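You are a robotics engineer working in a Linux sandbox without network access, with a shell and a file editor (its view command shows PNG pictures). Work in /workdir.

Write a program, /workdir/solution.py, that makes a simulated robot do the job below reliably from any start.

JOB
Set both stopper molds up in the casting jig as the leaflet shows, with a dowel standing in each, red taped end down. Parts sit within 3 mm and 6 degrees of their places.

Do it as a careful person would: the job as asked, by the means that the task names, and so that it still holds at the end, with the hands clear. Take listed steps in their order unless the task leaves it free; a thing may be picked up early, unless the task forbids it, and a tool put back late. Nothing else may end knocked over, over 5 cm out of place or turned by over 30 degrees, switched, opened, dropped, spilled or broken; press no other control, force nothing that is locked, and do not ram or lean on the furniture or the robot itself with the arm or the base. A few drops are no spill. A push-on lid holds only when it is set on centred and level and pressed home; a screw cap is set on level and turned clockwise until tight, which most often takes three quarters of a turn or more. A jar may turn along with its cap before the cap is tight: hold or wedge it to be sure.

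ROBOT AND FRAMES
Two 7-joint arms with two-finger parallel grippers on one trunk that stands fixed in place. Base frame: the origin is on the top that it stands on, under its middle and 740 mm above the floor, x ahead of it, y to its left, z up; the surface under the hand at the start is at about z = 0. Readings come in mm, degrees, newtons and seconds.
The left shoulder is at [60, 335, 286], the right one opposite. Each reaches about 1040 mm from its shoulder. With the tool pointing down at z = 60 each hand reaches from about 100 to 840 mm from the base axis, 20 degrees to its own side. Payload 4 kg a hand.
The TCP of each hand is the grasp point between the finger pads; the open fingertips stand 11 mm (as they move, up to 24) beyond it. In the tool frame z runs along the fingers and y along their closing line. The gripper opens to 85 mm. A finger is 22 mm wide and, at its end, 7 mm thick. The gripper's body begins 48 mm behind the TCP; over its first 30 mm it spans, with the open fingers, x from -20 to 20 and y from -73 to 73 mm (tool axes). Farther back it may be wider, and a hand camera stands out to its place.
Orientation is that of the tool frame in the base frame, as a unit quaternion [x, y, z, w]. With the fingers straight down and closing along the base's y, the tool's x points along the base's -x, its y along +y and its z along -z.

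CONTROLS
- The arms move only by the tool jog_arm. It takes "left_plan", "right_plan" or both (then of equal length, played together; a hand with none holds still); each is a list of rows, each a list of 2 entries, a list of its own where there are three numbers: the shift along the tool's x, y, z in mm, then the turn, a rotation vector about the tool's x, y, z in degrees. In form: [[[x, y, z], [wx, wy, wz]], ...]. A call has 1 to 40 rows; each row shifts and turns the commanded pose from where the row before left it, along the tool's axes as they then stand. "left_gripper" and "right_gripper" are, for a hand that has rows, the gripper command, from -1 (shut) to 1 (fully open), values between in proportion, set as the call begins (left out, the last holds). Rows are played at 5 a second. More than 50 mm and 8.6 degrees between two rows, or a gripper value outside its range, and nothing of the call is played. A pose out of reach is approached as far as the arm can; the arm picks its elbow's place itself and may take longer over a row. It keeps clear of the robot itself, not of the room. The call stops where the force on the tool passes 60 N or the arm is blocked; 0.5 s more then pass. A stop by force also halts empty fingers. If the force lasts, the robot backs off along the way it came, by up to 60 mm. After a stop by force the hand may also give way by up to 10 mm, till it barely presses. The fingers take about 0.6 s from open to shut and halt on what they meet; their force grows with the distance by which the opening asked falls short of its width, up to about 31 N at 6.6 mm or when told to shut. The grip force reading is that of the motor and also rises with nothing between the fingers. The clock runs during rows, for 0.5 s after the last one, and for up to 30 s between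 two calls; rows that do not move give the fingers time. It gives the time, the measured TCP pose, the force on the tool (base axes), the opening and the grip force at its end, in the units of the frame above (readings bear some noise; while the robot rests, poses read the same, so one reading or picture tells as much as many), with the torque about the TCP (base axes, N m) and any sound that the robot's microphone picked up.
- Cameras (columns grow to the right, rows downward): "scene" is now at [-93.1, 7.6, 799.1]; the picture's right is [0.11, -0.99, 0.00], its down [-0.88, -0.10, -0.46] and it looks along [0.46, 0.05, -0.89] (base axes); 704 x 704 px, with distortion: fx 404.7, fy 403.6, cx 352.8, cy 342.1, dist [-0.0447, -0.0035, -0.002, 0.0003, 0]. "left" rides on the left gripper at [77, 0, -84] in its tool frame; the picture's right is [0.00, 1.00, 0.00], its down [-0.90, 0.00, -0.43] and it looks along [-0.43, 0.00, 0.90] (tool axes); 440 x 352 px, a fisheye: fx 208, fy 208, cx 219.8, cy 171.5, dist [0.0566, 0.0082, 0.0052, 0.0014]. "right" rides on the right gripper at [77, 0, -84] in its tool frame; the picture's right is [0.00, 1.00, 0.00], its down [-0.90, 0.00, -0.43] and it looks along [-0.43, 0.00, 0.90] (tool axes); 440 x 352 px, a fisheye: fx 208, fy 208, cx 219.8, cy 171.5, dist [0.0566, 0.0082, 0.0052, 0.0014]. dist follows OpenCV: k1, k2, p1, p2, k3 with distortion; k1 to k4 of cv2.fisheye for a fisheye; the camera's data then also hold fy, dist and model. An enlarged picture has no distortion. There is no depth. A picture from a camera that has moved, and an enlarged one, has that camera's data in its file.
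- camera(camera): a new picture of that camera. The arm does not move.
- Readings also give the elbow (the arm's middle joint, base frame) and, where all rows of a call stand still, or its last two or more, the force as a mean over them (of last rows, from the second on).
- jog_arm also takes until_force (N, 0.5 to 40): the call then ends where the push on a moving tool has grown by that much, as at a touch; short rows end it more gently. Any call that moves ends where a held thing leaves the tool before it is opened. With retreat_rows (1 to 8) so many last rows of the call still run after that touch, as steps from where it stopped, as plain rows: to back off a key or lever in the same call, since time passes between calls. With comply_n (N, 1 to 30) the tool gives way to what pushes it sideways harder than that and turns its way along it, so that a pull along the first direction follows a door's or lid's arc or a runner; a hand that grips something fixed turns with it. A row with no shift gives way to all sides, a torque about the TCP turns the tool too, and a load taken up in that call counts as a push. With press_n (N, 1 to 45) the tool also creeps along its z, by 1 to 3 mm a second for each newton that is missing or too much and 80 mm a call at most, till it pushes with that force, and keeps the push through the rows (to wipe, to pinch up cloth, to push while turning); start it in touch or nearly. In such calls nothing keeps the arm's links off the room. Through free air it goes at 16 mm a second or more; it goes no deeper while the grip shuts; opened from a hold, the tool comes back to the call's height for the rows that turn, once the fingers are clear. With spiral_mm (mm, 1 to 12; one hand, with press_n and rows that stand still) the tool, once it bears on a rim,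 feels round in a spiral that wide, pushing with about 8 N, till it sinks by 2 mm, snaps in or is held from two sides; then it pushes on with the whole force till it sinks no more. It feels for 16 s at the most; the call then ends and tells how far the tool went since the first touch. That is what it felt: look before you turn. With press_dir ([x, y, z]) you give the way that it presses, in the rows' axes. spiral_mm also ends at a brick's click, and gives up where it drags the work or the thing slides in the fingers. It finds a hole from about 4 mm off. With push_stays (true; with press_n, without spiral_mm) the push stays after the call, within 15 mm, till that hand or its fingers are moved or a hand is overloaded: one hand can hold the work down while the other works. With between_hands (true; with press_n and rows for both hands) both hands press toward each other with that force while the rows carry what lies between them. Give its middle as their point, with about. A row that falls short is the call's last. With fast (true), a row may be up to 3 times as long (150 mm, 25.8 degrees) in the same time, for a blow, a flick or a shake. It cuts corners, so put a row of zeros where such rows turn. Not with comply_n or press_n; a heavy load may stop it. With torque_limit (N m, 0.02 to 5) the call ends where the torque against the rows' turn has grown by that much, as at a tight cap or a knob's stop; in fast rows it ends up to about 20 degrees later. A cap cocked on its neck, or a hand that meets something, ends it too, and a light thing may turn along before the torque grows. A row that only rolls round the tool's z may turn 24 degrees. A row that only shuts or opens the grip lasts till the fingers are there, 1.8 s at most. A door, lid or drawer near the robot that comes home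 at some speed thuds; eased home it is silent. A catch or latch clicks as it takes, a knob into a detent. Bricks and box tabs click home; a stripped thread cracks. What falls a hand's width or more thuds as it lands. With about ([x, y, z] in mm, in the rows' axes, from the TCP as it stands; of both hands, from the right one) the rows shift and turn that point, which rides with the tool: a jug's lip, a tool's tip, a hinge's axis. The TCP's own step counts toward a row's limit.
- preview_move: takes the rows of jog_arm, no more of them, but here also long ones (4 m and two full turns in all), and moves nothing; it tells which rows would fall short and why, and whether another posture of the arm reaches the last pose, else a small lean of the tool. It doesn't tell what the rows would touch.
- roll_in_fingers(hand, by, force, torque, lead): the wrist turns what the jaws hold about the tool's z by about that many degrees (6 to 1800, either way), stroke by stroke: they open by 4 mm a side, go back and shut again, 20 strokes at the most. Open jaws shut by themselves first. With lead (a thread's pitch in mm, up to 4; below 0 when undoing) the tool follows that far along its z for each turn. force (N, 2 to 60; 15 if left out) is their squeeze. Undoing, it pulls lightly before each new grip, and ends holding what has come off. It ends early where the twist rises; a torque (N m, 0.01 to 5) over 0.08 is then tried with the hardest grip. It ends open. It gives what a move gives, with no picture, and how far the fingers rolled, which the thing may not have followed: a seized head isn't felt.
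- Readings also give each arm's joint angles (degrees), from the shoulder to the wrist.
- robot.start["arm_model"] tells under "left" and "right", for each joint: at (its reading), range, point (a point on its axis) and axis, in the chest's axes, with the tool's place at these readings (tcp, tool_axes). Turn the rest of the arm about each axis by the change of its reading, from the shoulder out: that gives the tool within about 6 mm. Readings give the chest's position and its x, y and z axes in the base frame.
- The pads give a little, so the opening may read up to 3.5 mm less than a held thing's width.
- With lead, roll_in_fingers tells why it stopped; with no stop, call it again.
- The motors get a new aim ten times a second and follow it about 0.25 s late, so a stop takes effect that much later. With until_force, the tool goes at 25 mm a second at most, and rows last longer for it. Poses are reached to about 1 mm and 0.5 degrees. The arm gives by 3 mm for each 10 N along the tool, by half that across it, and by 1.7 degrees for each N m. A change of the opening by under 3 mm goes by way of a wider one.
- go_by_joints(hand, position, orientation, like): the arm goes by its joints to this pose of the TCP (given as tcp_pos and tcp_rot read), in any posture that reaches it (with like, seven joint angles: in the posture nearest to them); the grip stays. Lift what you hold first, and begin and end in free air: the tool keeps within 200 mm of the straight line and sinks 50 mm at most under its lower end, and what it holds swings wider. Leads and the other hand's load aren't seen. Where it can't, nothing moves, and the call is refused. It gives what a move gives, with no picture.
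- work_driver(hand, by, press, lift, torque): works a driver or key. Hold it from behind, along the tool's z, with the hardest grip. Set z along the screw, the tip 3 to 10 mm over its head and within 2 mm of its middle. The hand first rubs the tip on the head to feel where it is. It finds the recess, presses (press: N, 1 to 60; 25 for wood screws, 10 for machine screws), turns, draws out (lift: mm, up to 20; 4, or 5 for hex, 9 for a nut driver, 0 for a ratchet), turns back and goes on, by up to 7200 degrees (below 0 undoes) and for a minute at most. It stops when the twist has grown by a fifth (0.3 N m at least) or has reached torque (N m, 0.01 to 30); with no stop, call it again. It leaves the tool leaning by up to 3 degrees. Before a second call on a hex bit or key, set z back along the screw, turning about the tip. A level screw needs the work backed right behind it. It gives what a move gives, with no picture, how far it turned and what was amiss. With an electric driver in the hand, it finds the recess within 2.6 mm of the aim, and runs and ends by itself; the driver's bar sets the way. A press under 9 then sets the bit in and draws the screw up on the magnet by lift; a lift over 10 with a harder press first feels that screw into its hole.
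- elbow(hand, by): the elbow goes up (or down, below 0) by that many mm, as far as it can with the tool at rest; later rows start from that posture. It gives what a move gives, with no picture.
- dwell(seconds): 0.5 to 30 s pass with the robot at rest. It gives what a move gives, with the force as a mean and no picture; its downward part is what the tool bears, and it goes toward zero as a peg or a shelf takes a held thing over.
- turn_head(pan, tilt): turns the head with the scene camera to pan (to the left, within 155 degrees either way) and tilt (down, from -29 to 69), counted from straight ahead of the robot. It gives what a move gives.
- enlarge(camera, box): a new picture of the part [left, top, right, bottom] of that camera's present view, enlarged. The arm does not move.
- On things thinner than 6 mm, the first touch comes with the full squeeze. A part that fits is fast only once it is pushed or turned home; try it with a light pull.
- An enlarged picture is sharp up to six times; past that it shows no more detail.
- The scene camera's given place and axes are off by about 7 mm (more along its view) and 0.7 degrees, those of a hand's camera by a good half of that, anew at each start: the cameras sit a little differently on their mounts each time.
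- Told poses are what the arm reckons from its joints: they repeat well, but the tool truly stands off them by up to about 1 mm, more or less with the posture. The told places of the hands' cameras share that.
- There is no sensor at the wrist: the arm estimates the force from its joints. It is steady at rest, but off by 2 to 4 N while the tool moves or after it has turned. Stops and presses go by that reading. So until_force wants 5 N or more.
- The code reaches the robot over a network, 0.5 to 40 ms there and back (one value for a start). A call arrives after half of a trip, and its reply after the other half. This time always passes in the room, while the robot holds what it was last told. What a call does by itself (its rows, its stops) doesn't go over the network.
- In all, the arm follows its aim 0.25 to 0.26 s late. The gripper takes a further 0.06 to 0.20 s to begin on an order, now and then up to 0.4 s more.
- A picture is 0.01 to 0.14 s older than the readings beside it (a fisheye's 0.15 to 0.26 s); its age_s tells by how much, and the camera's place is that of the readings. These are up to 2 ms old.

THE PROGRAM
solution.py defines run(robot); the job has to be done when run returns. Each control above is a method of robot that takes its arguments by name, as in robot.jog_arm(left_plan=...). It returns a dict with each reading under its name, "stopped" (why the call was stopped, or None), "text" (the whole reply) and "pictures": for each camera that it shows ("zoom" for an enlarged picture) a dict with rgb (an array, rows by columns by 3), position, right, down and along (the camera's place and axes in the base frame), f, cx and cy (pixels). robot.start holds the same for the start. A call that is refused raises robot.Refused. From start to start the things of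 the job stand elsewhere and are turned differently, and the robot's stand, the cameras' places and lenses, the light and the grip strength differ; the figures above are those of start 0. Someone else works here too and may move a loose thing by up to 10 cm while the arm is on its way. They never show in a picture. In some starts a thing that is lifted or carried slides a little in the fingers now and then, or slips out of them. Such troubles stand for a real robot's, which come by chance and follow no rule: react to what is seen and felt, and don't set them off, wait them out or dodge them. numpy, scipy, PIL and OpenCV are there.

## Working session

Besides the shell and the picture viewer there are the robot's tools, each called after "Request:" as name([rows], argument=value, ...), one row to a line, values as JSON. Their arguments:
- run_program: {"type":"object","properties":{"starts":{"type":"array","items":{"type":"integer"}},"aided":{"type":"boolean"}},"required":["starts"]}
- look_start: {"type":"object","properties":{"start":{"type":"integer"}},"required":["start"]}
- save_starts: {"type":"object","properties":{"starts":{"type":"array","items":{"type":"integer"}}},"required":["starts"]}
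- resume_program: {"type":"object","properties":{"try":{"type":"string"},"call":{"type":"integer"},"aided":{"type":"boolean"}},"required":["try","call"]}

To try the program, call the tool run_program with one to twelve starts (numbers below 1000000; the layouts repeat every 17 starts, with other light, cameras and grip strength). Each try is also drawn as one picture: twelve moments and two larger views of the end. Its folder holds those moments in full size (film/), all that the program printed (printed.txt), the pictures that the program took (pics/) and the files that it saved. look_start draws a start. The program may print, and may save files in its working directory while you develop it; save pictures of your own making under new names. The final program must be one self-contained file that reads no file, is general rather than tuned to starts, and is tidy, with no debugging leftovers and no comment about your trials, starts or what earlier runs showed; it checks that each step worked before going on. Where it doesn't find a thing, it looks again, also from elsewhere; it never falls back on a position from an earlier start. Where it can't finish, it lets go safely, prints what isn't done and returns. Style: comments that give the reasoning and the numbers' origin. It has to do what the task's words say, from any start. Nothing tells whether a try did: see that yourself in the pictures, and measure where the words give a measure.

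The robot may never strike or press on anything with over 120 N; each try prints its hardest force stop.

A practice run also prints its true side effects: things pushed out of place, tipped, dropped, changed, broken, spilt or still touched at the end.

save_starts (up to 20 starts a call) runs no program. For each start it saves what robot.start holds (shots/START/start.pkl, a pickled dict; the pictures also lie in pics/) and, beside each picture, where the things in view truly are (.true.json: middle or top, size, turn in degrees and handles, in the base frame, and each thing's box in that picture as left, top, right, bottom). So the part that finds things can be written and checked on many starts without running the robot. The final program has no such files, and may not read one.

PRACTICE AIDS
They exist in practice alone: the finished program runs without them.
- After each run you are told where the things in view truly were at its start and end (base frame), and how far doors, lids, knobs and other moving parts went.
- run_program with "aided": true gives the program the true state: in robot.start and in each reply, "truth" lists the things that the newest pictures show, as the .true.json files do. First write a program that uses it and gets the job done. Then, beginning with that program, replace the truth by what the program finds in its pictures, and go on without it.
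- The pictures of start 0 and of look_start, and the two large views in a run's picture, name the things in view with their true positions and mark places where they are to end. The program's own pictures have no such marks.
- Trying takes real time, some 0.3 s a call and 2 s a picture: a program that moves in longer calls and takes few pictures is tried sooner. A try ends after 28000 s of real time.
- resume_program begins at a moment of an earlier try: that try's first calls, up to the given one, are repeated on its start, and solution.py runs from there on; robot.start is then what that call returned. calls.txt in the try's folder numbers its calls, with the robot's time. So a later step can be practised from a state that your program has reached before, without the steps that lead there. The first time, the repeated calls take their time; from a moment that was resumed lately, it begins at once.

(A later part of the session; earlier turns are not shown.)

```bash
cd /workdir && sed -n 1500,2020p solution.py
```

```text
    goal: np.ndarray    # the part's pose in the end
    cost: float

    @property
    def ends(self):
        """The tool's poses where it takes the part and where it leaves it."""
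        return self.part.pose @ self.grasp.tool, self.goal @ self.grasp.tool


@dataclass
class Drag:
    arm: Arm
    part: Thing
    touch: np.ndarray   # the tool's pose as its tip comes down on the part
    way: np.ndarray


def lean(T):
    """The tool's angle from straight down."""
    return np.degrees(np.arccos(np.clip(-T[..., 2, 2], -1, 1)))


def stretch(arm, point):
    """How far the point is from the arm's most comfortable reach."""
    return abs(norm((point - arm.linkage.shoulder)[..., :2], axis=-1) - EASY_REACH)


def raised(arm, T, rise):
    """The pose so much higher: straight up if the arm reaches there, else at a slant toward its base."""
    inward = unit((arm.linkage.shoulder - T[:3, 3])[:2])
    poses = [shift(*slant * rise * inward, rise) @ T for slant in (0, 0.4, 0.8)]
    return next((P for P in poses if arm.linkage.allows(arm.linkage.postures(P)[0])), poses[0])


def ways_to_right(part):
    """Lists of attitudes in which to set a part down so that it is handier than now, the best list first."""
    shape = part.shape
    lists = [shape.rests[:1]]
    if shape in (COLLAR, BAR):
        # Held by its faces, a plate cannot be laid flat; let go at 40 degrees, it settles flat.
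        tipped = [turn(x=s * 40) @ shape.rests[0] for s in SIDES]
        lists.append([shift(z=-carry(T, shape.points)[:, 2].min()) @ T for T in tipped])
    # What stands on its head has to be laid on its side first.
    uprightness = max((part.pose @ s)[2, 2] for s in shape.symmetries)
    lists.append([rest for rest in shape.rests[1:] if rest[2, 2] > max(uprightness - 0.5, -0.5)])
    # Of the poses that are all the same for the shape, take the one that needs the least tipping.
    return [[max((rest @ s for s in shape.symmetries), key=lambda T: T[2, :3] @ part.pose[2, :3]) for rest in rests]
            for rests in lists if rests]


def above_table(T, grasp):
    """Whether the fingertips stay 2 mm above the table; to get round a dowel they have to go lower."""
    return carry(T, hand(round(grasp.width)).points)[:, 2].min() > (0.5 if grasp.width < 10 else 2)


class Planner:
    """Chooses part, arm and grasp: as upright as can be, and with room round the hand at both ends."""

    LOOK, HIGH = 70.0, 140.0    # how far back from the grasp the hand takes its close and its wide look

    def __init__(self, table):
        self.table = table
        self.failures = []      # (arm, tool pose) at either end of each plan that went wrong

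    def pick_up(self, arm, part, grasp):
        """(cost, opening, lift) of taking the part so, or None."""
        table, T, shut = self.table, part.pose @ grasp.tool, hand(round(grasp.width))
        way_in = [T @ shift(z=-back) for back in (0, 25, self.LOOK)]
        # A tenth of the hand's points is enough to rule most grasps out quickly.
        if not (above_table(T, grasp) and table.room(shut.cloud[::10], [T], part) > ROOM_TO_PICK
                and table.reaches(arm, *way_in)):
            return None
        choices = []
        # The fingers open 10 mm wider on each side than the part, or 5 where a neighbour is close.
        for slack in (10, 5):
            opening = round(grasp.width + 2 * slack)
            cloud = hand(opening).cloud
            room = table.room(cloud, way_in, part)
            if room > ROOM_TO_PICK and min(clearance(carry(W, cloud), [part]) for W in way_in[:2]) > 3:
                choices.append((0.4 * max(0, 14 - room) + 0.2 * (10 - slack), opening))
            if room > 14:
                break
        if choices:
            held = np.r_[shut.cloud, carry(inverse(grasp.tool), part.shape.cloud)]
            # It may touch a neighbour where it stands, but has to come no nearer on the way up.
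            least = min(3, table.room(held, [T], part)) - 1.5
            # Straight up, or else back along the fingers, as from under the trunk's bracket.
            for way in (np.array([0, 0, 1.0]), -T[:3, 2]):
                way_up = [shift(*way * far) @ T for far in (12, 25, 40, 55)]
                if way[2] > 0.3 and table.reaches(arm, way_up[-1]) and table.room(held, way_up, part) > least:
                    return (*min(choices), 40 * way)
        return None

    def put_down(self, arm, part, grasp, goal, clear):
        """The cost of bringing the part to its goal in that grasp, or None."""
        T, shut = goal @ grasp.tool, hand(round(grasp.width))
        way_in, way_out = [shift(z=clear + 25) @ T, shift(z=clear / 2) @ T, T], [T, T @ shift(z=-self.LOOK)]
        if not (above_table(T, grasp) and self.table.room(shut.cloud[::10], [T], part) > ROOM_TO_PUT
                and self.table.reaches(arm, *way_in, *way_out)):
            return None
        room = self.table.room(shut.cloud, way_in, part)
        if room > ROOM_TO_PUT:
            room = min(room, self.table.room(hand(round(grasp.width + RELEASE)).cloud, way_out, part))
        return 0.2 * max(0, 8 - room) if room > ROOM_TO_PUT else None

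    def open_spots(self, part):
        """Three spots on bare table, not far from the part, which a hand reaches from many sides."""
        table, cloud, rated, found = self.table, hand(OPEN).cloud[::15], [], []
        for spot in corners(range(170, 540, 40), range(-380, 390, 40), [0]):
            if table.room(np.r_[arc(20, 10), arc(45, 10)], [shift(*spot)], part) > WELL_CLEAR:
                leaning = [pointing_down(*spot[:2], 50, yaw) @ turn(y=-45) for yaw in range(0, 360, 45)]
                sides = sum(table.room(cloud, [T], part) > 10 and any(table.reaches(arm, T) for arm in table.arms)
                            for T in leaning)
                rated.append((norm(spot - part.middle) / 200 - sides, spot))
        for _, spot in sorted(rated, key=lambda entry: entry[0]):
            if all(norm(spot - other) > 70 for other in found):
                found.append(spot)
        return found[:3]

    def free_places(self, part, spots, rests):
        """New poses for the part, with its grip over one of the spots and room all round."""
        shape = part.shape
        poses = [shift(*spot) @ turn(z=yaw) @ shift(*-carry(rest, GRIPS[shape][0][0])[:2]) @ rest
                 for spot in spots for rest in rests for yaw in range(0, 360, 45)]
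        return [T for T in poses if self.table.room(shape.cloud, [T], part) > WELL_CLEAR
                and not near(part, Thing(shape, T), 30, 30)]

    def failed(self, arm, T):
        """How often something went wrong with the tool near that pose."""
        return sum(a is arm and np.less(apart(T, other), (30, 40)).all() for a, other in self.failures)

    def plan(self, part, goals, clear, favourite):
        """The cheapest plan that brings the part to one of the goals, or None.

        The hand may lean as far as level.  A grasp that has gone wrong twice is left out.
        """
        arms, holds = self.table.arms, grasps(part.shape)
        holds = [g for g in holds if lean(part.pose @ g.tool) < 92 and above_table(part.pose @ g.tool, g)]
        if not (holds and goals):
            return None
        tools = np.array([grasp.tool for grasp in holds])
        ends = part.pose @ tools, np.array(goals)[:, None] @ tools
        # The square shares a quarter turn evenly between both ends.
        awkward = [g.cost for g in holds] + sum(lean(T) / 20 + (lean(T) / 30) ** 2 for T in ends)
        # From less than 30 degrees above it, the hand's camera cannot tell where over its goal a part is.
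        awkward += 4 * (0.5 - ends[1][..., 2, :3] @ unit(HAND_CAMERA[:3, 3])).clip(0)
        awkward[lean(ends[1]) > 92] = np.inf
        costs = np.array([awkward + sum((stretch(arm, T[..., :3, 3]) / 200) ** 2 for T in ends)
                          + 0.5 * (arm is not favourite) for arm in arms])

        @functools.lru_cache(maxsize=None)
        def pick_up(arm, grasp):
            return self.failed(arm, part.pose @ grasp.tool) < 2 and self.pick_up(arm, part, grasp)

        best = None
        for a, g, h in zip(*np.unravel_index(np.argsort(costs, axis=None, kind="stable"), costs.shape)):
            cost, arm, goal, grasp = costs[a, g, h], arms[a], goals[g], holds[h]
            # The slow checks only add to a cost; a little more is not worth going through all options.
            if cost + 1.5 >= (best.cost if best else np.inf):
                break
            last = self.put_down(arm, part, grasp, goal, clear) if pick_up(arm, grasp) else None
            if last is not None:
                first, opening, lift = pick_up(arm, grasp)
                plan = Plan(arm, part, grasp, opening, lift, goal, cost + first + last)
                plan.cost += sum(self.failed(arm, end) for end in plan.ends)
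                if not best or plan.cost < best.cost:
                    best = plan
        return best

    def leads_on(self, plan, goals, clear):
        """Whether the part could be brought to one of the goals from where the plan leaves it."""
        now, plan.part.pose = plan.part.pose, plan.goal
        onward = self.plan(plan.part, goals, clear, None)
        plan.part.pose = now
        return bool(onward)

    def set_anew(self, part, goals, clear, favourite):
        """A plan that leaves the part on bare table, if it can so that the next gets it further; or None."""
        spots, makeshift = self.open_spots(part), None
        for rests in ways_to_right(part):
            untried = places = self.free_places(part, spots, rests)
            # About every third heading suits some arm, so a dozen tries find one if there is any.
            for _ in range(12):
                plan = self.plan(part, untried, WELL_CLEAR, favourite)
                if not plan:
                    break
                if not goals or self.leads_on(plan, goals, clear):
                    return plan
                makeshift, untried = makeshift or plan, [T for T in untried if T is not plan.goal]
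            goals = goals + places
        return makeshift

    def drag(self, part):
        """How shut fingers can press on the part and draw it to where its grip has more room, or None."""
        table, shape = self.table, part.shape
        cloud = carry(part.pose, shape.cloud)
        grip = cloud[norm(shape.cloud - GRIPS[shape][0][0], axis=1) < 15 + np.median(shape.size) / 2]
        # Room is needed for the fingers at the grip, for lifting, and for the open hand's body above.
        needs = (1, grip), (0.5, cloud + [0, 0, 50]), (0.3, arc(75, 110, *grip.mean(0)[:2]))
        top = max(cloud, key=lambda point: point[2] - norm((point - part.middle)[:2]))
        along = heading(part.pose[:3, np.argmax(shape.size * norm(part.pose[:2, :3], axis=0))])

        def cost(way):
            reach = min(stretch(arm, part.middle + way) for arm in table.arms)
            room = sum(weight * table.room(points, [shift(*way)], part) for weight, points in needs)
            return norm(way) / 30 + (reach / 100) ** 2 - room

        # Drawn sideways, a dowel would roll out from under the fingers.
        ways = [way for far in (30, 60, 100, 150, 200, 270)
                for way in arc(far, 0, angles=along + np.arange(0, 360, 180 if shape is DOWEL else 30))]
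        tip = ring(span(22), span(14), fingertip(0))
        touches = []
        for tilt, aside, yaw in itertools.product((0, 25, 50), (0, -4.5, 4.5), range(0, 360, 45)):
            T = pointing_down(0, 0, 0, along + yaw) @ turn(y=-tilt)
            lowest = carry(T, tip)[carry(T, tip)[:, 2] < carry(T, tip)[:, 2].min() + 0.1].mean(0)
            touches.append(shift(*top - lowest) @ T @ shift(y=aside))
        least = min(3, table.room(cloud, [np.eye(4)], part)) - 2
        for way in sorted((way for way in ways if cost(way) < cost(np.zeros(3)) - 2), key=cost):
            path = between([np.eye(4), shift(*way)], mm=15)
            if table.room(cloud, path, part) > least:
                for T, arm in itertools.product(touches, sorted(table.arms, key=lambda arm: stretch(arm, top))):
                    poses = [T @ shift(z=-self.LOOK), T] + [S @ T for S in path]
                    if (self.failed(arm, T) < 2 and table.reaches(arm, poses[0], T, poses[-1])
                            and all(table.room(hand(0).cloud, [P], part) > 1 for P in poses)):
                        return Drag(arm, part, T, way)
        return None

    def routes(self, arm, goal, load):
        """Ways up, across and down to the goal that keep clear of all things, the best first.

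        load is what the hand holds, in the tool frame.
        """
        cloud = hand(round(arm.gap if load else max(arm.gap, arm.opening))).cloud
        if load:
            cloud = np.r_[cloud, carry(load.pose, load.shape.cloud)]
        ends = arm.aim, goal
        # Someone may have moved a loose part by 10 cm since it was seen.
        strays = [Thing(Shape("", None, [post(100 + norm(t.shape.size[:2]) / 2, (0, t.points[:, 2].max()))], []),
                        shift(*t.middle[:2])) for t in self.table.loose + self.table.lost if t.shape is not DOWEL]

        def from_things(T):
            return min(self.table.room(cloud, [T]), carry(T, cloud)[:, 2].min())

        def from_strays(T):
            return clearance(carry(T, cloud), strays)

        # Where the way begins or ends in a narrow place, the margin builds up from there.
        narrows = {room: [(T[:2, 3], room(T) - 1.5) for T in ends] for room in (from_things, from_strays)}

        def clear(poses, margins):
            return self.table.reaches(arm, *poses[1:]) and all(
                room(T) >= min(margin, *[least + 0.1 * norm(T[:2, 3] - end) for end, least in narrows[room]])
                for room, margin in margins.items() for T in between(poses))

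        def stations(T, margins, detours):
            """The poses to which the hand can go straight from that end, to swing across from there."""
            poses = [raised(arm, T, rise) for rise in (20, 45, 75, 110, 150, 200, 260)]
            return [T] + [P for P in poses + [shift(*way) @ T for way in detours] if clear([T, P], margins)]

        def effort(pair):
            # A level way is preferred to a slanting one, which passes lower over what may have gone unseen.
            return sum(apart(P, T)[0] for P, T in zip(pair, ends)) + 2 * abs(pair[0][2, 3] - pair[1][2, 3])

        # 22 mm leave room for a load that slides down, and for the corners that the arm cuts.
        # Failing that it goes closer, and at last by a detour, as from under an overhang.
        aside = [way for rise in (50, 160) for way in arc(130, rise, angles=range(0, 360, 45))]
        for margins, detours in (({from_strays: 8, from_things: 22}, []), ({from_things: 22}, []),
                                 ({from_things: 8}, []), ({from_things: WELL_CLEAR}, aside)):
            for begin, end in sorted(itertools.product(*[stations(T, margins, detours) for T in ends]), key=effort):
                across = [begin] + arm.swing(begin, end)
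                if clear(across, margins):
                    yield across[begin is arm.aim:] + [goal]


# ---------------------------------------------------------------------------
# Looking: what the cameras add to what is known.
# ---------------------------------------------------------------------------

def laid_flat(thing):
    """The thing exactly as it would rest on the table, or None if it is over 3 mm or degrees off that."""
    shape, T = thing.shape, thing.pose
    if shape is DOWEL:
        T = T @ turn(z=heading(T[2, :2]))
    for rest in (rest @ s for rest in shape.rests for s in shape.symmetries):
        level = shift(*thing.middle[:2]) @ turn(z=heading((T @ inverse(rest))[:3, 0])) @ rest
        if abs((carry(level, shape.middle) - thing.middle)[2]) < 3 and apart(level, T)[1] < 3:
            return Thing(shape, level)
    return None


def check(views, thing, others, reach=10):
    """Fits a loose thing anew.  The table, if it lies on it, tells more of its height than a picture."""
    flat = laid_flat(thing)
    seen = refine(views, flat or thing, others, LYING_FLAT if flat else ANYHOW, reach)
    if thing.shape is DOWEL and abs(thing.pose[2, 2]) < 0.95:
        # The fingers have half a millimetre to spare over the table, and have to close level.
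        seen.thing.pose = seen.thing.pose @ turn(z=heading(seen.thing.pose[2, :2]))
        seen.thing = laid_flat(seen.thing) or seen.thing
    return seen


def lengthwise(thing, *shifts):
    """The thing shifted along its length: a long part keeps most of its outline so."""
    return [thing.moved(np.r_[mm * thing.length_axis, 0, 0, 0]) for mm in shifts]


def right_way_round(views, sighting, others):
    """Tries the turns of a part that are easily mistaken for each other; the edges within the outline
    tell them apart.  Turns that look the same score within a tenth of each other."""
    rivals = [check(views, t, others, 6) for t in look_alikes(sighting.thing)]
    rivals = [sighting] + [rival for rival in rivals if rival.thing.points[:, 2].min() > -3]
    scores = np.array([rival.merit * rival.filled * explained(rival.scene) ** 3 for rival in rivals])
    possible = scores >= 0.75 * scores.max()
    chosen = sighting if possible[0] else rivals[np.argmax(scores)]
    chosen.mistakable = possible.sum() > 1
    return chosen


class Eyes:
    """Takes pictures, but moves nothing, and enters what they show on the table."""

    def __init__(self, robot, table):
        self.table = table
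        self.head = Camera(robot, "scene", table.arms)

    def kit_box(self):
        """Where in the head's picture the kit is laid out.  It is kept, so that pictures can be compared."""
        return self.head.box(corners((50, 620), span(1080), [0]), 8)

    # ----- Things that rest on the table -----

    def candidates(self, view, shape, most):
        """For the patches most like that shape within the arms' reach: a close picture, and the best fit in it."""
        spread, reach = ((20, 20, 0.1, 0.1, 0.1, 10), 40) if shape is LEAFLET else (LYING_FLAT, 10)
        for poses in guess(view, shape, self.table.things())[:most]:
            if norm(poses[0].middle[:2]) < FULL_REACH:
                close = [view if shape is LEAFLET else view.camera.frame(poses[0].points, margin=20)]
                yield close, best_of(refine(close, t, self.table.things(), spread, reach) for t in poses)

    def find_fixtures(self, view, shape, wanted):
        """Takes note of up to so many things of that shape, which stay where they are, and gives them."""
        table, found = self.table, []
        for close, seen in self.candidates(view, shape, wanted + 2):
            # On so large a thing the camera's own error shows, so the judging allows for it.
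            judged = refine(close, seen.thing, table.things(), (5, 5, 10, 0.7, 0.7, 1), 12)
            if judged.good and table.has_room_for(seen.thing):
                table.fixed.append(seen.thing)
                found.append(seen.thing)
            if len(found) == wanted:
                break
        return found

    def find_leaflets(self, view):
        """Takes note anew of the job's own leaflet, and of those of the workplaces to either side."""
        table = self.table
        table.fixed = [thing for thing in table.fixed if thing.shape not in (LEAFLET, STAND)]
        for found in self.find_fixtures(view, LEAFLET, 3):
            table.fixed.append(Thing(STAND, found.pose))

    def see_jig(self, camera):
        """A sighting of the jig by which to calibrate the camera, or None."""
        jig = self.table.jig
        view, others = camera.frame(jig.points, margin=45), [t for t in self.table.fixed if t.shape is TRUNK]
        for poses in guess(view, JIG, others)[:1]:
            seen = refine([view], poses[0], others, (5, 5, 6, 0.4, 0.4, 3), 14)
            seen = refine([view], seen.thing, others, (2, 2, 4, 0.3, 0.3, 1), 5)
            # That much evidence takes most of the jig's outline, not just one corner of it.
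            if seen.likely and seen.evidence > 100:
                return view.told, carry(inverse(view.pose) @ aligned(seen.thing, jig), JIG.points)
        return None

    def find_parts(self, view):
        """Looks on the table for all the parts that are missing."""
        table = self.table
        for shape in (shape for shape in PARTS if table.missing(shape) > 0):
            for close, seen in self.candidates(view, shape, table.missing(shape) + 2):
                if seen.likely and seen.evidence > 30:
                    seen = right_way_round(close, check(close, seen.thing, table.things(), 4), table.things())
                    if seen.sure and table.has_room_for(seen.thing):
                        table.add(seen.thing)
                if not table.missing(shape):
                    break

    def confirm(self, view, part):
        """A sighting of the part about where it is thought to be, or None."""
        rivals = [t for t in lengthwise(part, -20, 20) if abs((t.middle - part.middle)[2]) < 10]
        seen = best_of(check([view], t, self.table.things(part)) for t in [part] + rivals)
        return seen if seen.likely and near(seen.thing, part, *UNMOVED) else None

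    def review(self, view, parts):
        """Checks on those of the loose parts that the picture should show; in doubt, in a closer one."""
        gone = [part for part in parts if shows_most(view, part, self.table.things(part))
                and not (self.confirm(view, part) or self.confirm(view.camera.frame(part.points, 30), part))]
        for part in gone:
            self.table.lose(part)

    def seems_gone(self, views, part):
        """A part in the jig has its outline hidden by its neighbours, or mirrors their colour; never both."""
        seen = refine(views, part, self.table.things(part), (1, 1, 1, 1.5, 1.5, 1), 5)
        return seen.quality + seen.filled < 1.1 or seen.evidence < 10

    def recover(self, view):
        """Looks for missing parts where they were last, and for dowels in their rack."""
        table = self.table
        racked = [Thing(DOWEL, table.rack.pose @ hole) for hole in RACK_HOLES if table.rack]
        for part in table.lost + racked:
            others = table.things()
            if table.missing(part.shape) > 0 and table.has_room_for(part) and shows_most(view, part, others, 0.3):
                close = view.camera.frame(part.points, 25)
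                seen = self.confirm(close, part)
                seen = seen and right_way_round([close], seen, others)
                if seen and seen.good and not seen.mistakable:
                    table.add(seen.thing)

    def look_at(self, arm, part):
        """A close look from the hand at a part that lies about."""
        views, others = [arm.camera.frame(part.points, margin=12)], self.table.things(part)
        return right_way_round(views, check(views, part, others), others)

    def traces(self, view, shape, earlier=None):
        """The spots where a shape's colour shows unexplained; with an earlier view, those that changed since."""
        evidence = colour_evidence(view, shape.colour, self.table.things())
        mask = evidence > 0.5
        if earlier:
            # Grain, once blurred, stays below a third of this.
            changed = norm(cv2.GaussianBlur(view.rgb - earlier.rgb, (0, 0), 1), axis=2) > 15
            mask = (evidence > 0.6 * DOUBTFUL) & changed
        mask = ndimage.binary_opening(mask, np.ones((2, 2)))
        return [view.at_height(uv, 20) for _, uv, _ in patches(view, shape, mask)]

    def find_anyhow(self, views, shape, spot):
        """Looks near the spot for a part that may lie or lean any way, in views from several sides."""
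        table, others = self.table, self.table.things()
        guesses = [t for t in table.lost + [table.place(step) for step in STEPS] if t.shape is shape]
        for view in views[1:]:
            guesses += [t for poses in guess(view, shape, others)[:2] for t in poses]
        sightings = [check(views, t, others) for t in guesses if norm(t.middle - spot) < 200 and table.has_room_for(t)]
        for thing in guess_anyhow(views, shape, spot, others):
            thing = refine(views, thing, others, (3, 3, 3, 9, 9, 9), 8).thing
            sightings.append(check(views, thing, others, 5))
        if sightings and best_of(sightings).filled > 0.5:
            turned, step = other_turns(best_of(sightings).thing)
            rough = [refine(views, t, others, (4, 4, 4) + (step / 3,) * 3, 9) for t in turned]
            sightings += [check(views, seen.thing, others, 5) for seen in best_few(rough, 10)]
            best = best_of(right_way_round(views, seen, others) for seen in best_few(sightings))
            best = check(views, best.thing, others, 4)
            if best.good and table.has_room_for(best.thing):
                table.add(best.thing)

    # ----- Parts at the jig -----

    def jig_views(self, arm, part, place):
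        """The hand's and the head's pictures of a part and its place, their anchors and all else."""
        table = self.table
        anchors = [table.jig] + [t for t in table.placed.values() if t.shape is BAR and part.shape is DOWEL]
        views = [camera.frame(np.r_[part.points, place.points], margin=16) for camera in (arm.camera, self.head)]
        return views, anchors, table.things(part, *anchors)

    def in_hand(self, arm, part, place):
        """Where a held part is.  It may have slid or tipped between the pads, so the fit sets out
        from poses all over that range, which lie closer together than it reaches."""
        views, anchors, others = self.jig_views(arm, part, place)
        # It tips about the middle of what the pads hold, some 10 mm beyond the TCP.
        pads = arm.tcp @ shift(z=10)

        def fit(thing):
            return refine(views, thing, others, (2, 2, 2, 1.5, 1.5, 1.5), 4, anchors)

        def best_from(tips, downs, along):
            slides = [shift(z=-down) @ pads @ shift(x) @ turn(y=tip) @ inverse(pads)
                      for down in downs for x in (0, -8, 8) for tip in tips]
            rough = [refine(views[:1], Thing(part.shape, S @ part.pose), others + anchors, (3, 3, 3, 2, 2, 2), 7)
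                     for S in slides]
            best = best_of(fit(s.thing) for s in best_few(rough))
            # The hand's own view may not show the part's ends.
            shifts = [s * mm for mm in np.arange(8, along + 1, 8) for s in SIDES]
            return best_of([best] + [fit(t) for t in lengthwise(best.thing, *shifts)])

        def rather(slid):
            # A poor view allows many poses, and most often the part has not slid.
            return slid if slid.merit > 1.15 * seen.merit else seen

        seen = fit(part)
        seen = rather(best_from((0, -7, 7), (0, -8, 8, 16), 16))
        if not (seen.sure and near(seen.thing, part, 4, 4)):
            seen = rather(best_from(range(-63, 64, 9), (0, 11, 22, 33, 44), 0.4 * part.shape.size.max()))
        return seen

    def in_place(self, arm, place):
        """Looks whether a part sits at that place, and takes note of it if so."""
        views, anchors, others = self.jig_views(arm, place, place)
        # Standing on the rim instead, it would show many of the same edges.
        seen = best_of(refine(views, place.moved([0, 0, z, 0, 0, 0]), others, (2, 2, 2, 2, 2, 2), 5, anchors)
                       for z in (0, 7, 14))
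        if seen.likely and near(seen.thing, place, *AT_ITS_PLACE):
            self.table.add(seen.thing)


# ---------------------------------------------------------------------------
# The job.
# ---------------------------------------------------------------------------

TOUCH = 6.0     # N: the least push that the arm's estimate tells from its own noise
KNOCK = 15.0    # N: more than that estimate ever errs by, even in a fast move
SEATED = 2.5    # mm over its place: the rim of a pocket would hold a part 14 mm over it
TRIES = 20      # for one step: a fallen part may take a drag, two new holds and a search for each


class Job:
    """Does the steps with one arm at a time; the other waits out at its side."""

    def __init__(self, robot):
        self.robot, self.arms = robot, []
        self.arms += [Arm(robot, side, self.arms) for side in ("left", "right")]
        self.table = Table(self.arms)
        self.eyes = Eyes(robot, self.table)
        self.planner = Planner(self.table)
        self.arm = None             # the one arm that is out over the table
        self.load = None            # what it holds, in its tool frame
        self.width = 0.0            # and how wide that is between the pads
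```

```bash
cd /workdir && sed -n 2020,2530p solution.py
```

```text
        self.width = 0.0            # and how wide that is between the pads
        self.guard = {}             # options for moves through free air
        self.first_views = None     # the head's pictures from before anything was touched
        self.inspected = []         # (shape, spot) where a hand has looked since the last survey

    # ----- Moving about -----

    def held(self):
        return Thing(self.load.shape, self.arm.tcp @ self.load.pose)

    def hold(self):
        return Grasp(inverse(self.load.pose), self.width, 0)

    def check_load(self):
        # The opening may read up to 3.5 mm less than the width of what is held: 4.5 for a dowel.
        if self.load and self.arm.gap < 3.5:
            self.let_go(fall=self.held().points[:, 2].min())
            raise Trouble("the part left the fingers")

    def let_go(self, fall=0.0):
        """Opens the fingers.  The part, so much lower, counts as lost until it is seen again."""
        self.table.lose(self.held().moved([0, 0, -fall, 0, 0, 0]))
        self.load = None
        self.arm.grip(self.width + RELEASE)

    def move(self, poses, speed):
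        """A move that is meant to meet nothing."""
        stopped = self.arm.jog(poses, speed, **self.guard)
        self.check_load()
        if stopped:
            if "force" in stopped or norm(self.arm.read("contact_force")) > KNOCK:
                # Something stands about that the cameras missed: from now on all moves end at a light push.
                self.guard = {"until_force": KNOCK}
            raise Trouble(f"the arm was stopped ({stopped})")
        if "leant on" in self.arm.reply["text"]:
            raise Trouble("a link of the arm has touched something")

    def feel(self, goal, speed=25.0):
        """A move that ends at a touch.  Gives whether it did."""
        stopped = self.arm.jog([goal], speed, until_force=TOUCH)
        self.check_load()
        return bool(stopped)

    def travel(self, goal):
        """Brings the hand to the goal through free air: at the rows' full speed, or two thirds with a load."""
        arm, speed = self.arm, 160.0 if self.load else 240.0
        arm.raise_elbow()
        routes = self.planner.routes(arm, goal, self.load)
        best = next(routes, None)
        if not best:
            raise Trouble("there is no clear way for the arm")
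        route = next(filter(arm.can_follow, itertools.chain([best], itertools.islice(routes, 3))), None)
        # With the hand nearly upright, the wrist's own joints do the turning and the elbow stays high.
        if route and lean(np.array([arm.aim] + route)).max() < 20:
            return self.move(route, speed)
        # Otherwise the arm spares its wrist and swings its elbow: down to the table, or until a joint
        # is at its end.  So it goes piece by piece, and the elbow is brought back up after each.
        for waypoint in route or best:
            if not arm.can_follow([waypoint]):
                raise Trouble("the arm cannot follow its way")
            self.move([waypoint], speed)
            arm.raise_elbow()

    def park(self, arm):
        """Up above all that stands on the table, in from the wall, and to the rest in a known posture."""
        height = max(arm.rest[2, 3], arm.aim[2, 3])
        arm.jog([shift(z=height - arm.aim[2, 3]) @ arm.aim], 150)
        out = (arm.aim[:3, 3] - arm.linkage.shoulder)[:2]
        arm.jog([shift(*unit(out) * EASY_REACH - out, height - arm.aim[2, 3]) @ arm.aim], 150)
        if not arm.by_joints(arm.rest) and arm.jog(arm.swing(arm.aim, arm.rest)):
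            raise Trouble(f"the {arm.side} arm does not get to its rest")

    def use(self, arm):
        """Takes the other arm out of the way; or this one, if it needs the room to get its posture back."""
        if self.arm and (self.arm is not arm or self.arm.contorted()):
            with contextlib.suppress(Trouble):
                self.travel(self.arm.rest)
            if apart(self.arm.tcp, self.arm.rest)[0] > 20 or self.arm.contorted():
                self.park(self.arm)
        self.arm = arm

    def look_from(self, arm, vantage):
        """Brings an open hand there, ready for a picture.  Gives whether it could."""
        self.use(arm)
        arm.opening = OPEN
        try:
            self.travel(vantage)
        except Trouble:
            return False
        arm.settle()
        return True

    # ----- Getting to know the table -----

    def prepare(self):
        """Finds the jig, calibrates all three cameras on it, and finds everything else."""
        table, eyes = self.table, self.eyes
        for arm in self.arms:
            self.park(arm)
        # At this tilt the head sees the table from the trunk's foot to the wall.
        for pan in (0, 20, -20):
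            self.robot.turn_head(pan=pan, tilt=62)
            self.arms[0].settle()
            view = eyes.head.wide()
            eyes.find_leaflets(view)
            table.jig = next(iter(eyes.find_fixtures(view, JIG, 1)), None)
            if table.jig:
                break
        else:
            raise Impasse("the casting jig is not to be seen")
        # The jig is the same both ways round; its y is taken to point away from the robot.
        away = table.jig.pose[:3, 1] * np.sign(table.jig.pose[:3, 1] @ table.jig.middle)
        table.jig.pose = shift(*table.jig.middle[:2]) @ turn(z=heading(away) - 90)
        table.off_limits = [Thing(shape, table.jig.pose) for shape in SURROUNDINGS]
        # The first hand corrects where the head saw the jig; the second only has to agree.
        for arm, doubt in zip(self.arms, (15, 1)):
            self.calibrate(arm, doubt)
        self.use(None)
        eyes.head.calibrate(list(filter(None, [eyes.see_jig(eyes.head)])), table.jig, doubt=0)
        # Only now does the head's camera tell true places.
        eyes.find_leaflets(view)
        table.rack = next(iter(eyes.find_fixtures(eyes.head.enlarge(eyes.kit_box), RACK, 1)), None)
        self.survey()
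        self.search(PARTS)

    def calibrate(self, arm, doubt):
        """Views of the jig with the hand turned three ways tell its camera's error from the head's."""
        jig, sightings = self.table.jig, []
        for along, yaw in ((-50, 170), (0, 90), (50, 10), (0, 50), (0, 130)):
            # At this height the fingers pass over everything but the leaflets.
            over_jig = carry(jig.pose, [along * arm.outward, -15, 215])
            if self.look_from(arm, pointing_down(*over_jig, yaw * arm.outward)):
                sightings += filter(None, [self.eyes.see_jig(arm.camera)])
            for three in itertools.combinations(sightings, 3):
                found, misfit = arm.camera.calibrate(three, jig, doubt)
                # The arm itself is true to about 1 mm.
                if misfit < 1.2:
                    jig.pose = found
                    return
                arm.camera.correction = np.eye(4)
        raise Impasse(f"the {arm.side} hand's views of the jig do not agree")

    def survey(self):
        """Checks on all parts: first on those that lie about, since they may hide some in the jig."""
        table, eyes = self.table, self.eyes
        self.take_stock()
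        self.use(None)
        doubtful = []
        for part in table.placed.values():
            view = eyes.head.frame(part.points, 15)
            if shows_most(view, part, table.things(part), 0.3) and eyes.seems_gone([view], part):
                doubtful.append(part)
        for part in [t for t in doubtful if eyes.seems_gone(self.views_round(t.shape, t.middle), t)]:
            table.lose(part)
        if table.lost:
            self.take_stock()

    def take_stock(self):
        """Goes over the loose parts with the head's camera; a hand looks closer where that leaves one missing."""
        table, eyes = self.table, self.eyes
        self.use(None)
        views = [eyes.head.enlarge(eyes.kit_box), eyes.head.wide()]
        eyes.review(views[0], table.loose)
        eyes.recover(views[0])
        for view in views:
            eyes.find_parts(view)
        table.clutter = Clutter(views[1], table.things())
        pairs = list(zip(views, self.first_views or [None, None]))
        self.first_views, self.inspected = self.first_views or views, []
        for shape in (shape for shape in PARTS if table.missing(shape) > 0):
            last_seen = [t.middle * [1, 1, 0] for t in table.lost if t.shape is shape]
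            spots = [spot for view, earlier in pairs for spot in eyes.traces(view, shape, earlier)]
            spots.sort(key=lambda spot: norm(np.array(last_seen or [table.jig.middle]) - spot, axis=1).min())
            for spot in spots[:5] + last_seen:
                self.inspect(shape, spot)
        table.lost.clear()

    def search(self, shapes):
        """Goes over the table with the hands' cameras, first where the trunk hides it from the head."""
        # Each picture takes in 220 mm round its spot, so these twelve overlap.
        for spot in corners((90, 480, 290), (140, -140, -430, 430), [0]):
            missing = [shape for shape in shapes if self.table.missing(shape) > 0]
            if missing and any(self.look_from(*vantage) for vantage in itertools.islice(self.vantages(spot), 3)):
                view = self.arm.camera.wide(arc(220, 0, *spot[:2]))
                self.eyes.find_parts(view)
                for shape in missing:
                    for trace in self.eyes.traces(view, shape)[:2]:
                        self.inspect(shape, trace)

    def vantages(self, spot):
        """(arm, pose) from which a hand's camera looks at the spot, those with the freest sight first."""
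        # What lies there is at the height of the table, or of the jig and the rack.
        table, around = self.table, np.r_[arc(35, 15, *spot[:2]), arc(15, 30, *spot[:2])]

        def eighths_hidden(vantage):
            return round(8 * hidden((vantage[1] @ HAND_CAMERA)[:3, 3], around, table.things(), 0).mean())

        # From above, from beside, and at a slant; the fingertips stay higher than a standing dowel.
        stances = shift(10, 0, -235), shift(90, 0, -235), turn(y=-30) @ shift(z=-240)
        arms = sorted(self.arms, key=lambda arm: stretch(arm, spot) + 200 * (arm is not self.arm))
        found = [(arm, pointing_down(*spot[:2], 0, yaw * arm.outward) @ stance)
                 for arm in arms for stance in stances for yaw in (135, 45, 180, 90, 0, -135, -90, -45)]
        for arm, T in sorted(found, key=eighths_hidden):
            if table.reaches(arm, T) and table.room(hand(OPEN).cloud, [T]) > WELL_CLEAR:
                yield arm, T

    def views_round(self, shape, spot):
        """Pictures of as much as the shape may cover round the spot: the head's, and two of a hand."""
        self.use(None)
        region = np.r_[arc(60 + shape.size.max() / 2, 0, *spot[:2]), arc(60, 130, *spot[:2])]
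        views = [self.eyes.head.frame(region)]
        for arm, T in self.vantages(spot * [1, 1, 0]):
            # From 300 mm up, 110 mm between two views make 20 degrees: enough to tell heights.
            new_side = all(norm((T @ HAND_CAMERA - view.pose)[:3, 3]) > 110 for view in views)
            if len(views) < 3 and new_side and self.look_from(arm, T):
                views.append(arm.camera.frame(region))
        return views

    def inspect(self, shape, spot):
        """Looks for a missing part round the spot, unless that has just been done."""
        if self.table.missing(shape) > 0 and not any(s is shape and norm(p - spot) < 50 for s, p in self.inspected):
            self.inspected.append((shape, spot))
            views = self.views_round(shape, spot)
            if len(views) > 1:
                self.eyes.find_anyhow(views, shape, spot)

    def reconsider(self, part):
        """Looks at a part anew from several sides: in one picture, what leans may pass for lying flat."""
        self.table.lose(part)
        self.inspected = []
        self.inspect(part.shape, part.middle)

    # ----- Handling one part -----

    def still_there(self, part, mm, degrees):
        """Whether the hand sees the part about where it is thought to be; its pose is brought up to date."""
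        self.arm.settle()
        seen = self.eyes.look_at(self.arm, part)
        there = seen.good and near(seen.thing, part, mm, degrees)
        if there or seen.sure:
            part.pose = aligned(seen.thing, part)
        else:
            self.table.lose(part)
        return there

    def drag(self, plan):
        """Draws a part along under shut fingers, which grip it better than the table does."""
        arm, part, before = plan.arm, plan.part, plan.part.middle
        # It counts as a failure at once, so that one which moves nothing is not made over and over.
        self.planner.failures.append((arm, plan.touch))
        self.use(arm)
        arm.opening = 0
        self.travel(plan.touch @ shift(z=-Planner.LOOK))
        there = self.still_there(part, *UNMOVED)
        self.table.lose(part)
        touch = shift(*part.middle - before) @ plan.touch
        # The fingers have to meet something, and about where the part's top should be.
        if there and (self.feel(touch) or self.feel(shift(z=-6) @ touch, 10)) and apart(touch, arm.tcp)[0] < 4:
            arm.jog([shift(*plan.way) @ arm.aim], 25, press_n=TOUCH, press_dir=(-arm.aim[2, :3]).tolist())
            arm.aim, part.pose = arm.tcp, shift(*plan.way) @ part.pose
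        self.move([arm.aim @ shift(z=-Planner.LOOK * there)], 50)

    def pick(self, plan):
        """Takes the part up.  Someone may move things meanwhile, so it looks three times on the way."""
        arm, part, table = plan.arm, plan.part, self.table

        def grasp_pose(back=0.0):
            return part.pose @ plan.grasp.tool @ shift(z=-back)

        def as_expected(felt):
            if not felt:
                table.lose(part)
            return felt

        def reach_in():
            # Round a dowel that lies, the fingertips may brush the table at the very end.
            self.feel(grasp_pose())
            return as_expected(apart(grasp_pose(), arm.tcp)[0] < 4)

        def close_on_it():
            if apart(grasp_pose(), arm.tcp)[0] > 1.5:
                self.feel(grasp_pose(), 10)
            arm.grip(0)
            # The pads give by up to 3.5 mm.
            return as_expected(plan.grasp.width - 4.5 < arm.gap < plan.grasp.width + 2)

        self.use(arm)
        arm.opening = plan.opening
        looks = [grasp_pose(back) for back in (Planner.HIGH, 105) if table.reaches(arm, grasp_pose(back))]
        before = grasp_pose(Planner.LOOK)
        self.travel(next((T for T in looks if table.room(hand(plan.opening).cloud, [T], part) > 5), before))
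        arm.settle()
        view = arm.camera.wide(arc(200, 0, *part.middle[:2]))
        self.eyes.review(view, [t for t in table.loose if norm(t.middle - part.middle) < 220])
        self.eyes.find_parts(view)
        way = part in table.loose and self.planner.pick_up(arm, part, plan.grasp)
        if not way:
            raise Trouble("things are not where they were")
        _, arm.opening, lift = way
        self.move([before], 100)
        # Between the fingers the part has to be where the same camera saw it a moment ago.
        if not (self.still_there(part, *UNMOVED) and reach_in() and self.still_there(part, 4, 5) and close_on_it()):
            arm.grip(way[1])
            self.move([before], 60)
            if part in table.lost:
                self.reconsider(part)
            raise Trouble("the part is not where the hand expected it")
        table.loose.remove(part)
        self.load, self.width = Thing(part.shape, inverse(arm.tcp) @ part.pose), plan.grasp.width
        self.move([shift(*lift) @ arm.aim], 40)

    def release(self):
        """Opens the fingers a little, and draws them back along their length."""
        self.let_go()
        self.move([self.arm.aim @ shift(z=-Planner.LOOK)], 50)

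    def tool_for(self, place, height):
        """The tool's pose for the held part to be so high over the place."""
        return shift(z=height) @ place.pose @ inverse(self.load.pose)

    def height_over(self, place):
        return self.held().middle[2] - place.middle[2]

    def measure_load(self, place):
        """Looks how the part lies in the hand.  Gives by how much that differs from what was thought,
        or None if it is not to be made out."""
        self.arm.settle()
        self.check_load()
        before = self.held()
        seen = self.eyes.in_hand(self.arm, before, place)
        if not seen.likely:
            return None
        self.load.pose = inverse(self.arm.tcp) @ seen.thing.pose
        return norm(seen.thing.points - before.points, axis=1).max()

    def steer(self, place):
        """Brings the held part over its place.  The arm sticks and slips by about half a millimetre,
        but its readings tell where it really is."""
        for _ in range(6):
            error = difference(place.pose, self.held().pose)
            # The tightest fit, an upright in its slot, has 0.5 mm on each side.
            if np.abs(error[:2]).max() < 0.3:
                break
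            self.feel(shift(*0.7 * error[:2]) @ self.arm.aim, 10)

    def lower(self, place, height, speed):
        """Lowers the held part to that height over its place.  Gives whether it touched on the way."""
        return self.feel(shift(z=height - self.height_over(place)) @ self.arm.aim, speed)

    def work_in(self, place):
        """Feels round for the opening with a part that has caught on an edge, as far as a measurement errs."""
        arm = self.arm
        arm.jog([arm.aim], press_n=10, spiral_mm=2.5, press_dir=(-arm.aim[2, :3]).tolist())
        arm.aim = arm.tcp
        self.check_load()
        self.lower(place, -4, 10)

    def insert(self, step, place):
        """Brings the held part down into its place, and lets go once it sits on the floor there."""
        arm, table = self.arm, self.table
        # High enough for a part that has slid down by 20 mm, or tipped by 8 degrees, on the way.
        hover = step.clear + 25 + 0.07 * step.shape.size[0]
        # Later tries begin a little aside, where the part shows against another background.
        for aside in (0, 0, -20, 20, 0):
            self.travel(shift(*aside * table.jig.pose[:2, 1]) @ self.tool_for(place, hover))
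            slid = self.measure_load(place)
            if table.room(hand(round(self.width)).cloud, [self.tool_for(place, 0)]) < -0.5:
                raise Trouble("the part has slid so that the fingers would be in the way")
            # After a large slide the part is first set straight, and then measured again.
            if slid is None or slid > 8 or self.feel(self.tool_for(place, step.clear + 5)):
                continue
            if (self.measure_load(place) or 0) > 3:
                continue
            self.steer(place)
            if step.clear > step.entry and not self.lower(place, step.entry + 3, 15):
                self.steer(place)
            # The arm gives by 2 mm before it feels the floor, so the aim lies twice that below it.
            self.lower(place, -4, 10 if step.entry < 50 else 20)
            if self.height_over(place) > SEATED:
                self.measure_load(place)
                error = difference(place.pose, self.held().pose)
                if self.height_over(place) > SEATED and norm(error[:2]) < 3.5 and norm(error[3:5]) < 8:
                    self.work_in(place)
            if self.height_over(place) < SEATED:
                if step.snug:
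                    self.feel(shift(*step.snug * table.jig.pose[:2, 1], 0.5) @ arm.aim, 5)
                self.release()
                arm.settle()
                return self.eyes.in_place(arm, place)
            self.move([shift(z=step.clear + 10 - self.height_over(place)) @ arm.aim], 40)
        raise Trouble("the part does not go in")

    def set_down(self, goal):
        """Puts the held part on the table; by touch alone, if it cannot be made out."""
        place = Thing(self.load.shape, goal)
        self.travel(self.tool_for(place, 40))
        self.measure_load(place)
        self.feel(self.tool_for(place, 10))
        self.lower(place, -15, 10)
        self.release()

    def put_aside(self):
        """Empties the hand: on bare table if it can, else on whatever lies below it."""
        part, planner = self.held(), self.planner
        rests = [rest @ s for rest in part.shape.rests for s in part.shape.symmetries]
        handiest = min(rests, key=lambda rest: lean(rest @ self.hold().tool))
        as_held = shift(*-part.middle[:2], -part.points[:, 2].min()) @ part.pose
        spots = planner.open_spots(part)
        goals = [goal for rest in (handiest, as_held) for goal in planner.free_places(part, spots, [rest])
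                 if planner.put_down(self.arm, part, self.hold(), goal, WELL_CLEAR) is not None]
        for goal in goals[::3][:4]:
            with contextlib.suppress(Trouble):
                if self.load:
                    self.set_down(goal)
        if self.load:
            self.feel(shift(z=-self.held().points[:, 2].min() - 5) @ self.arm.aim)
            self.release()

    # ----- The steps -----

    def in_question(self, step):
        """The loose parts for that step; but what has fallen on its place has to be the first to go."""
        loose, place = self.table.loose, self.table.place(step).pose
        way_in = np.vstack([carry(shift(z=z) @ place, step.shape.cloud) for z in np.linspace(0, step.clear, 3)])
        return [t for t in loose if clearance(way_in, [t]) < 0] or [t for t in loose if t.shape is step.shape]

    def choose(self, step):
        """A plan that brings a part straight to its place, or else one that leaves it handier; or None."""
        planner, shape, parts = self.planner, step.shape, self.in_question(step)
        goals = [self.table.place(step).pose @ s for s in shape.symmetries]
        plans = list(filter(None, (planner.plan(t, goals, step.clear, self.arm) for t in parts if t.shape is shape)))
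        if plans:
            # Beside a rear half the fingers have less room, so the awkward halves go in first.
            fair = [plan for plan in plans if plan.cost < 12 and step.snug]
            return max(fair, key=lambda p: p.cost) if fair else min(plans, key=lambda p: p.cost)
        anew = (planner.set_anew(t, goals * (t.shape is shape), step.clear, self.arm) for t in parts)
        return next(filter(None, itertools.chain(anew, map(planner.drag, parts))), None)

    def attempt(self, step):
        """Moves one part toward that step; if there is no way to, only after a thorough new look."""
        plan = self.choose(step)
        if not plan:
            self.survey()
            for part in self.in_question(step):
                self.reconsider(part)
            self.search([step.shape])
            if step is not next(iter(self.table.to_do()), None):
                return
            self.planner.failures.clear()
            plan = self.choose(step)
        if not plan:
            seen = any(t.shape is step.shape for t in self.table.loose)
            raise Impasse(f"no {step.shape.name} {'can be taken hold of' if seen else 'is to be seen'}")
        if isinstance(plan, Drag):
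            return self.drag(plan)
        goal = Thing(plan.part.shape, plan.goal)
        try:
            self.pick(plan)
            if near(goal, self.table.place(step), 1, 1):
                self.insert(step, goal)
            else:
                self.set_down(plan.goal)
        except Trouble:
            self.planner.failures += [(plan.arm, end) for end in plan.ends]
            raise

    def work(self):
        """Goes through the leaflet's steps, always at the first one whose part is not seen at its place."""
        table, tries = self.table, collections.Counter()
        while table.to_do():
            step = table.to_do()[0]
            tries[step] += 1
            if tries[step] > TRIES:
                raise Impasse(f"the {step.name} could not be set")
            try:
                if self.load:
                    self.put_aside()
                elif not table.lost:
                    self.attempt(step)
                if table.lost or not table.to_do():
                    self.survey()
            except (Trouble, self.robot.Refused) as trouble:
                print(f"{step.name}: {trouble}")

    def clear_hands(self):
        """Sets down whatever is still held, and takes the arm away from the table."""
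        with contextlib.suppress(Trouble, self.robot.Refused):
            if self.load:
                self.put_aside()
        with contextlib.suppress(Trouble, self.robot.Refused):
            self.use(None)


def run(robot):
    job = Job(robot)
    try:
        job.prepare()
        job.work()
    except Exception as reason:
        # Whatever has stopped the job, the hands still have to be emptied and cleared.
        print(f"Stopping: {reason}.")
    job.clear_hands()
    left = [step.name for step in job.table.to_do()]
    print(f"Not done: {', '.join(left)}." if left else "All ten parts are seen at their places.")
```

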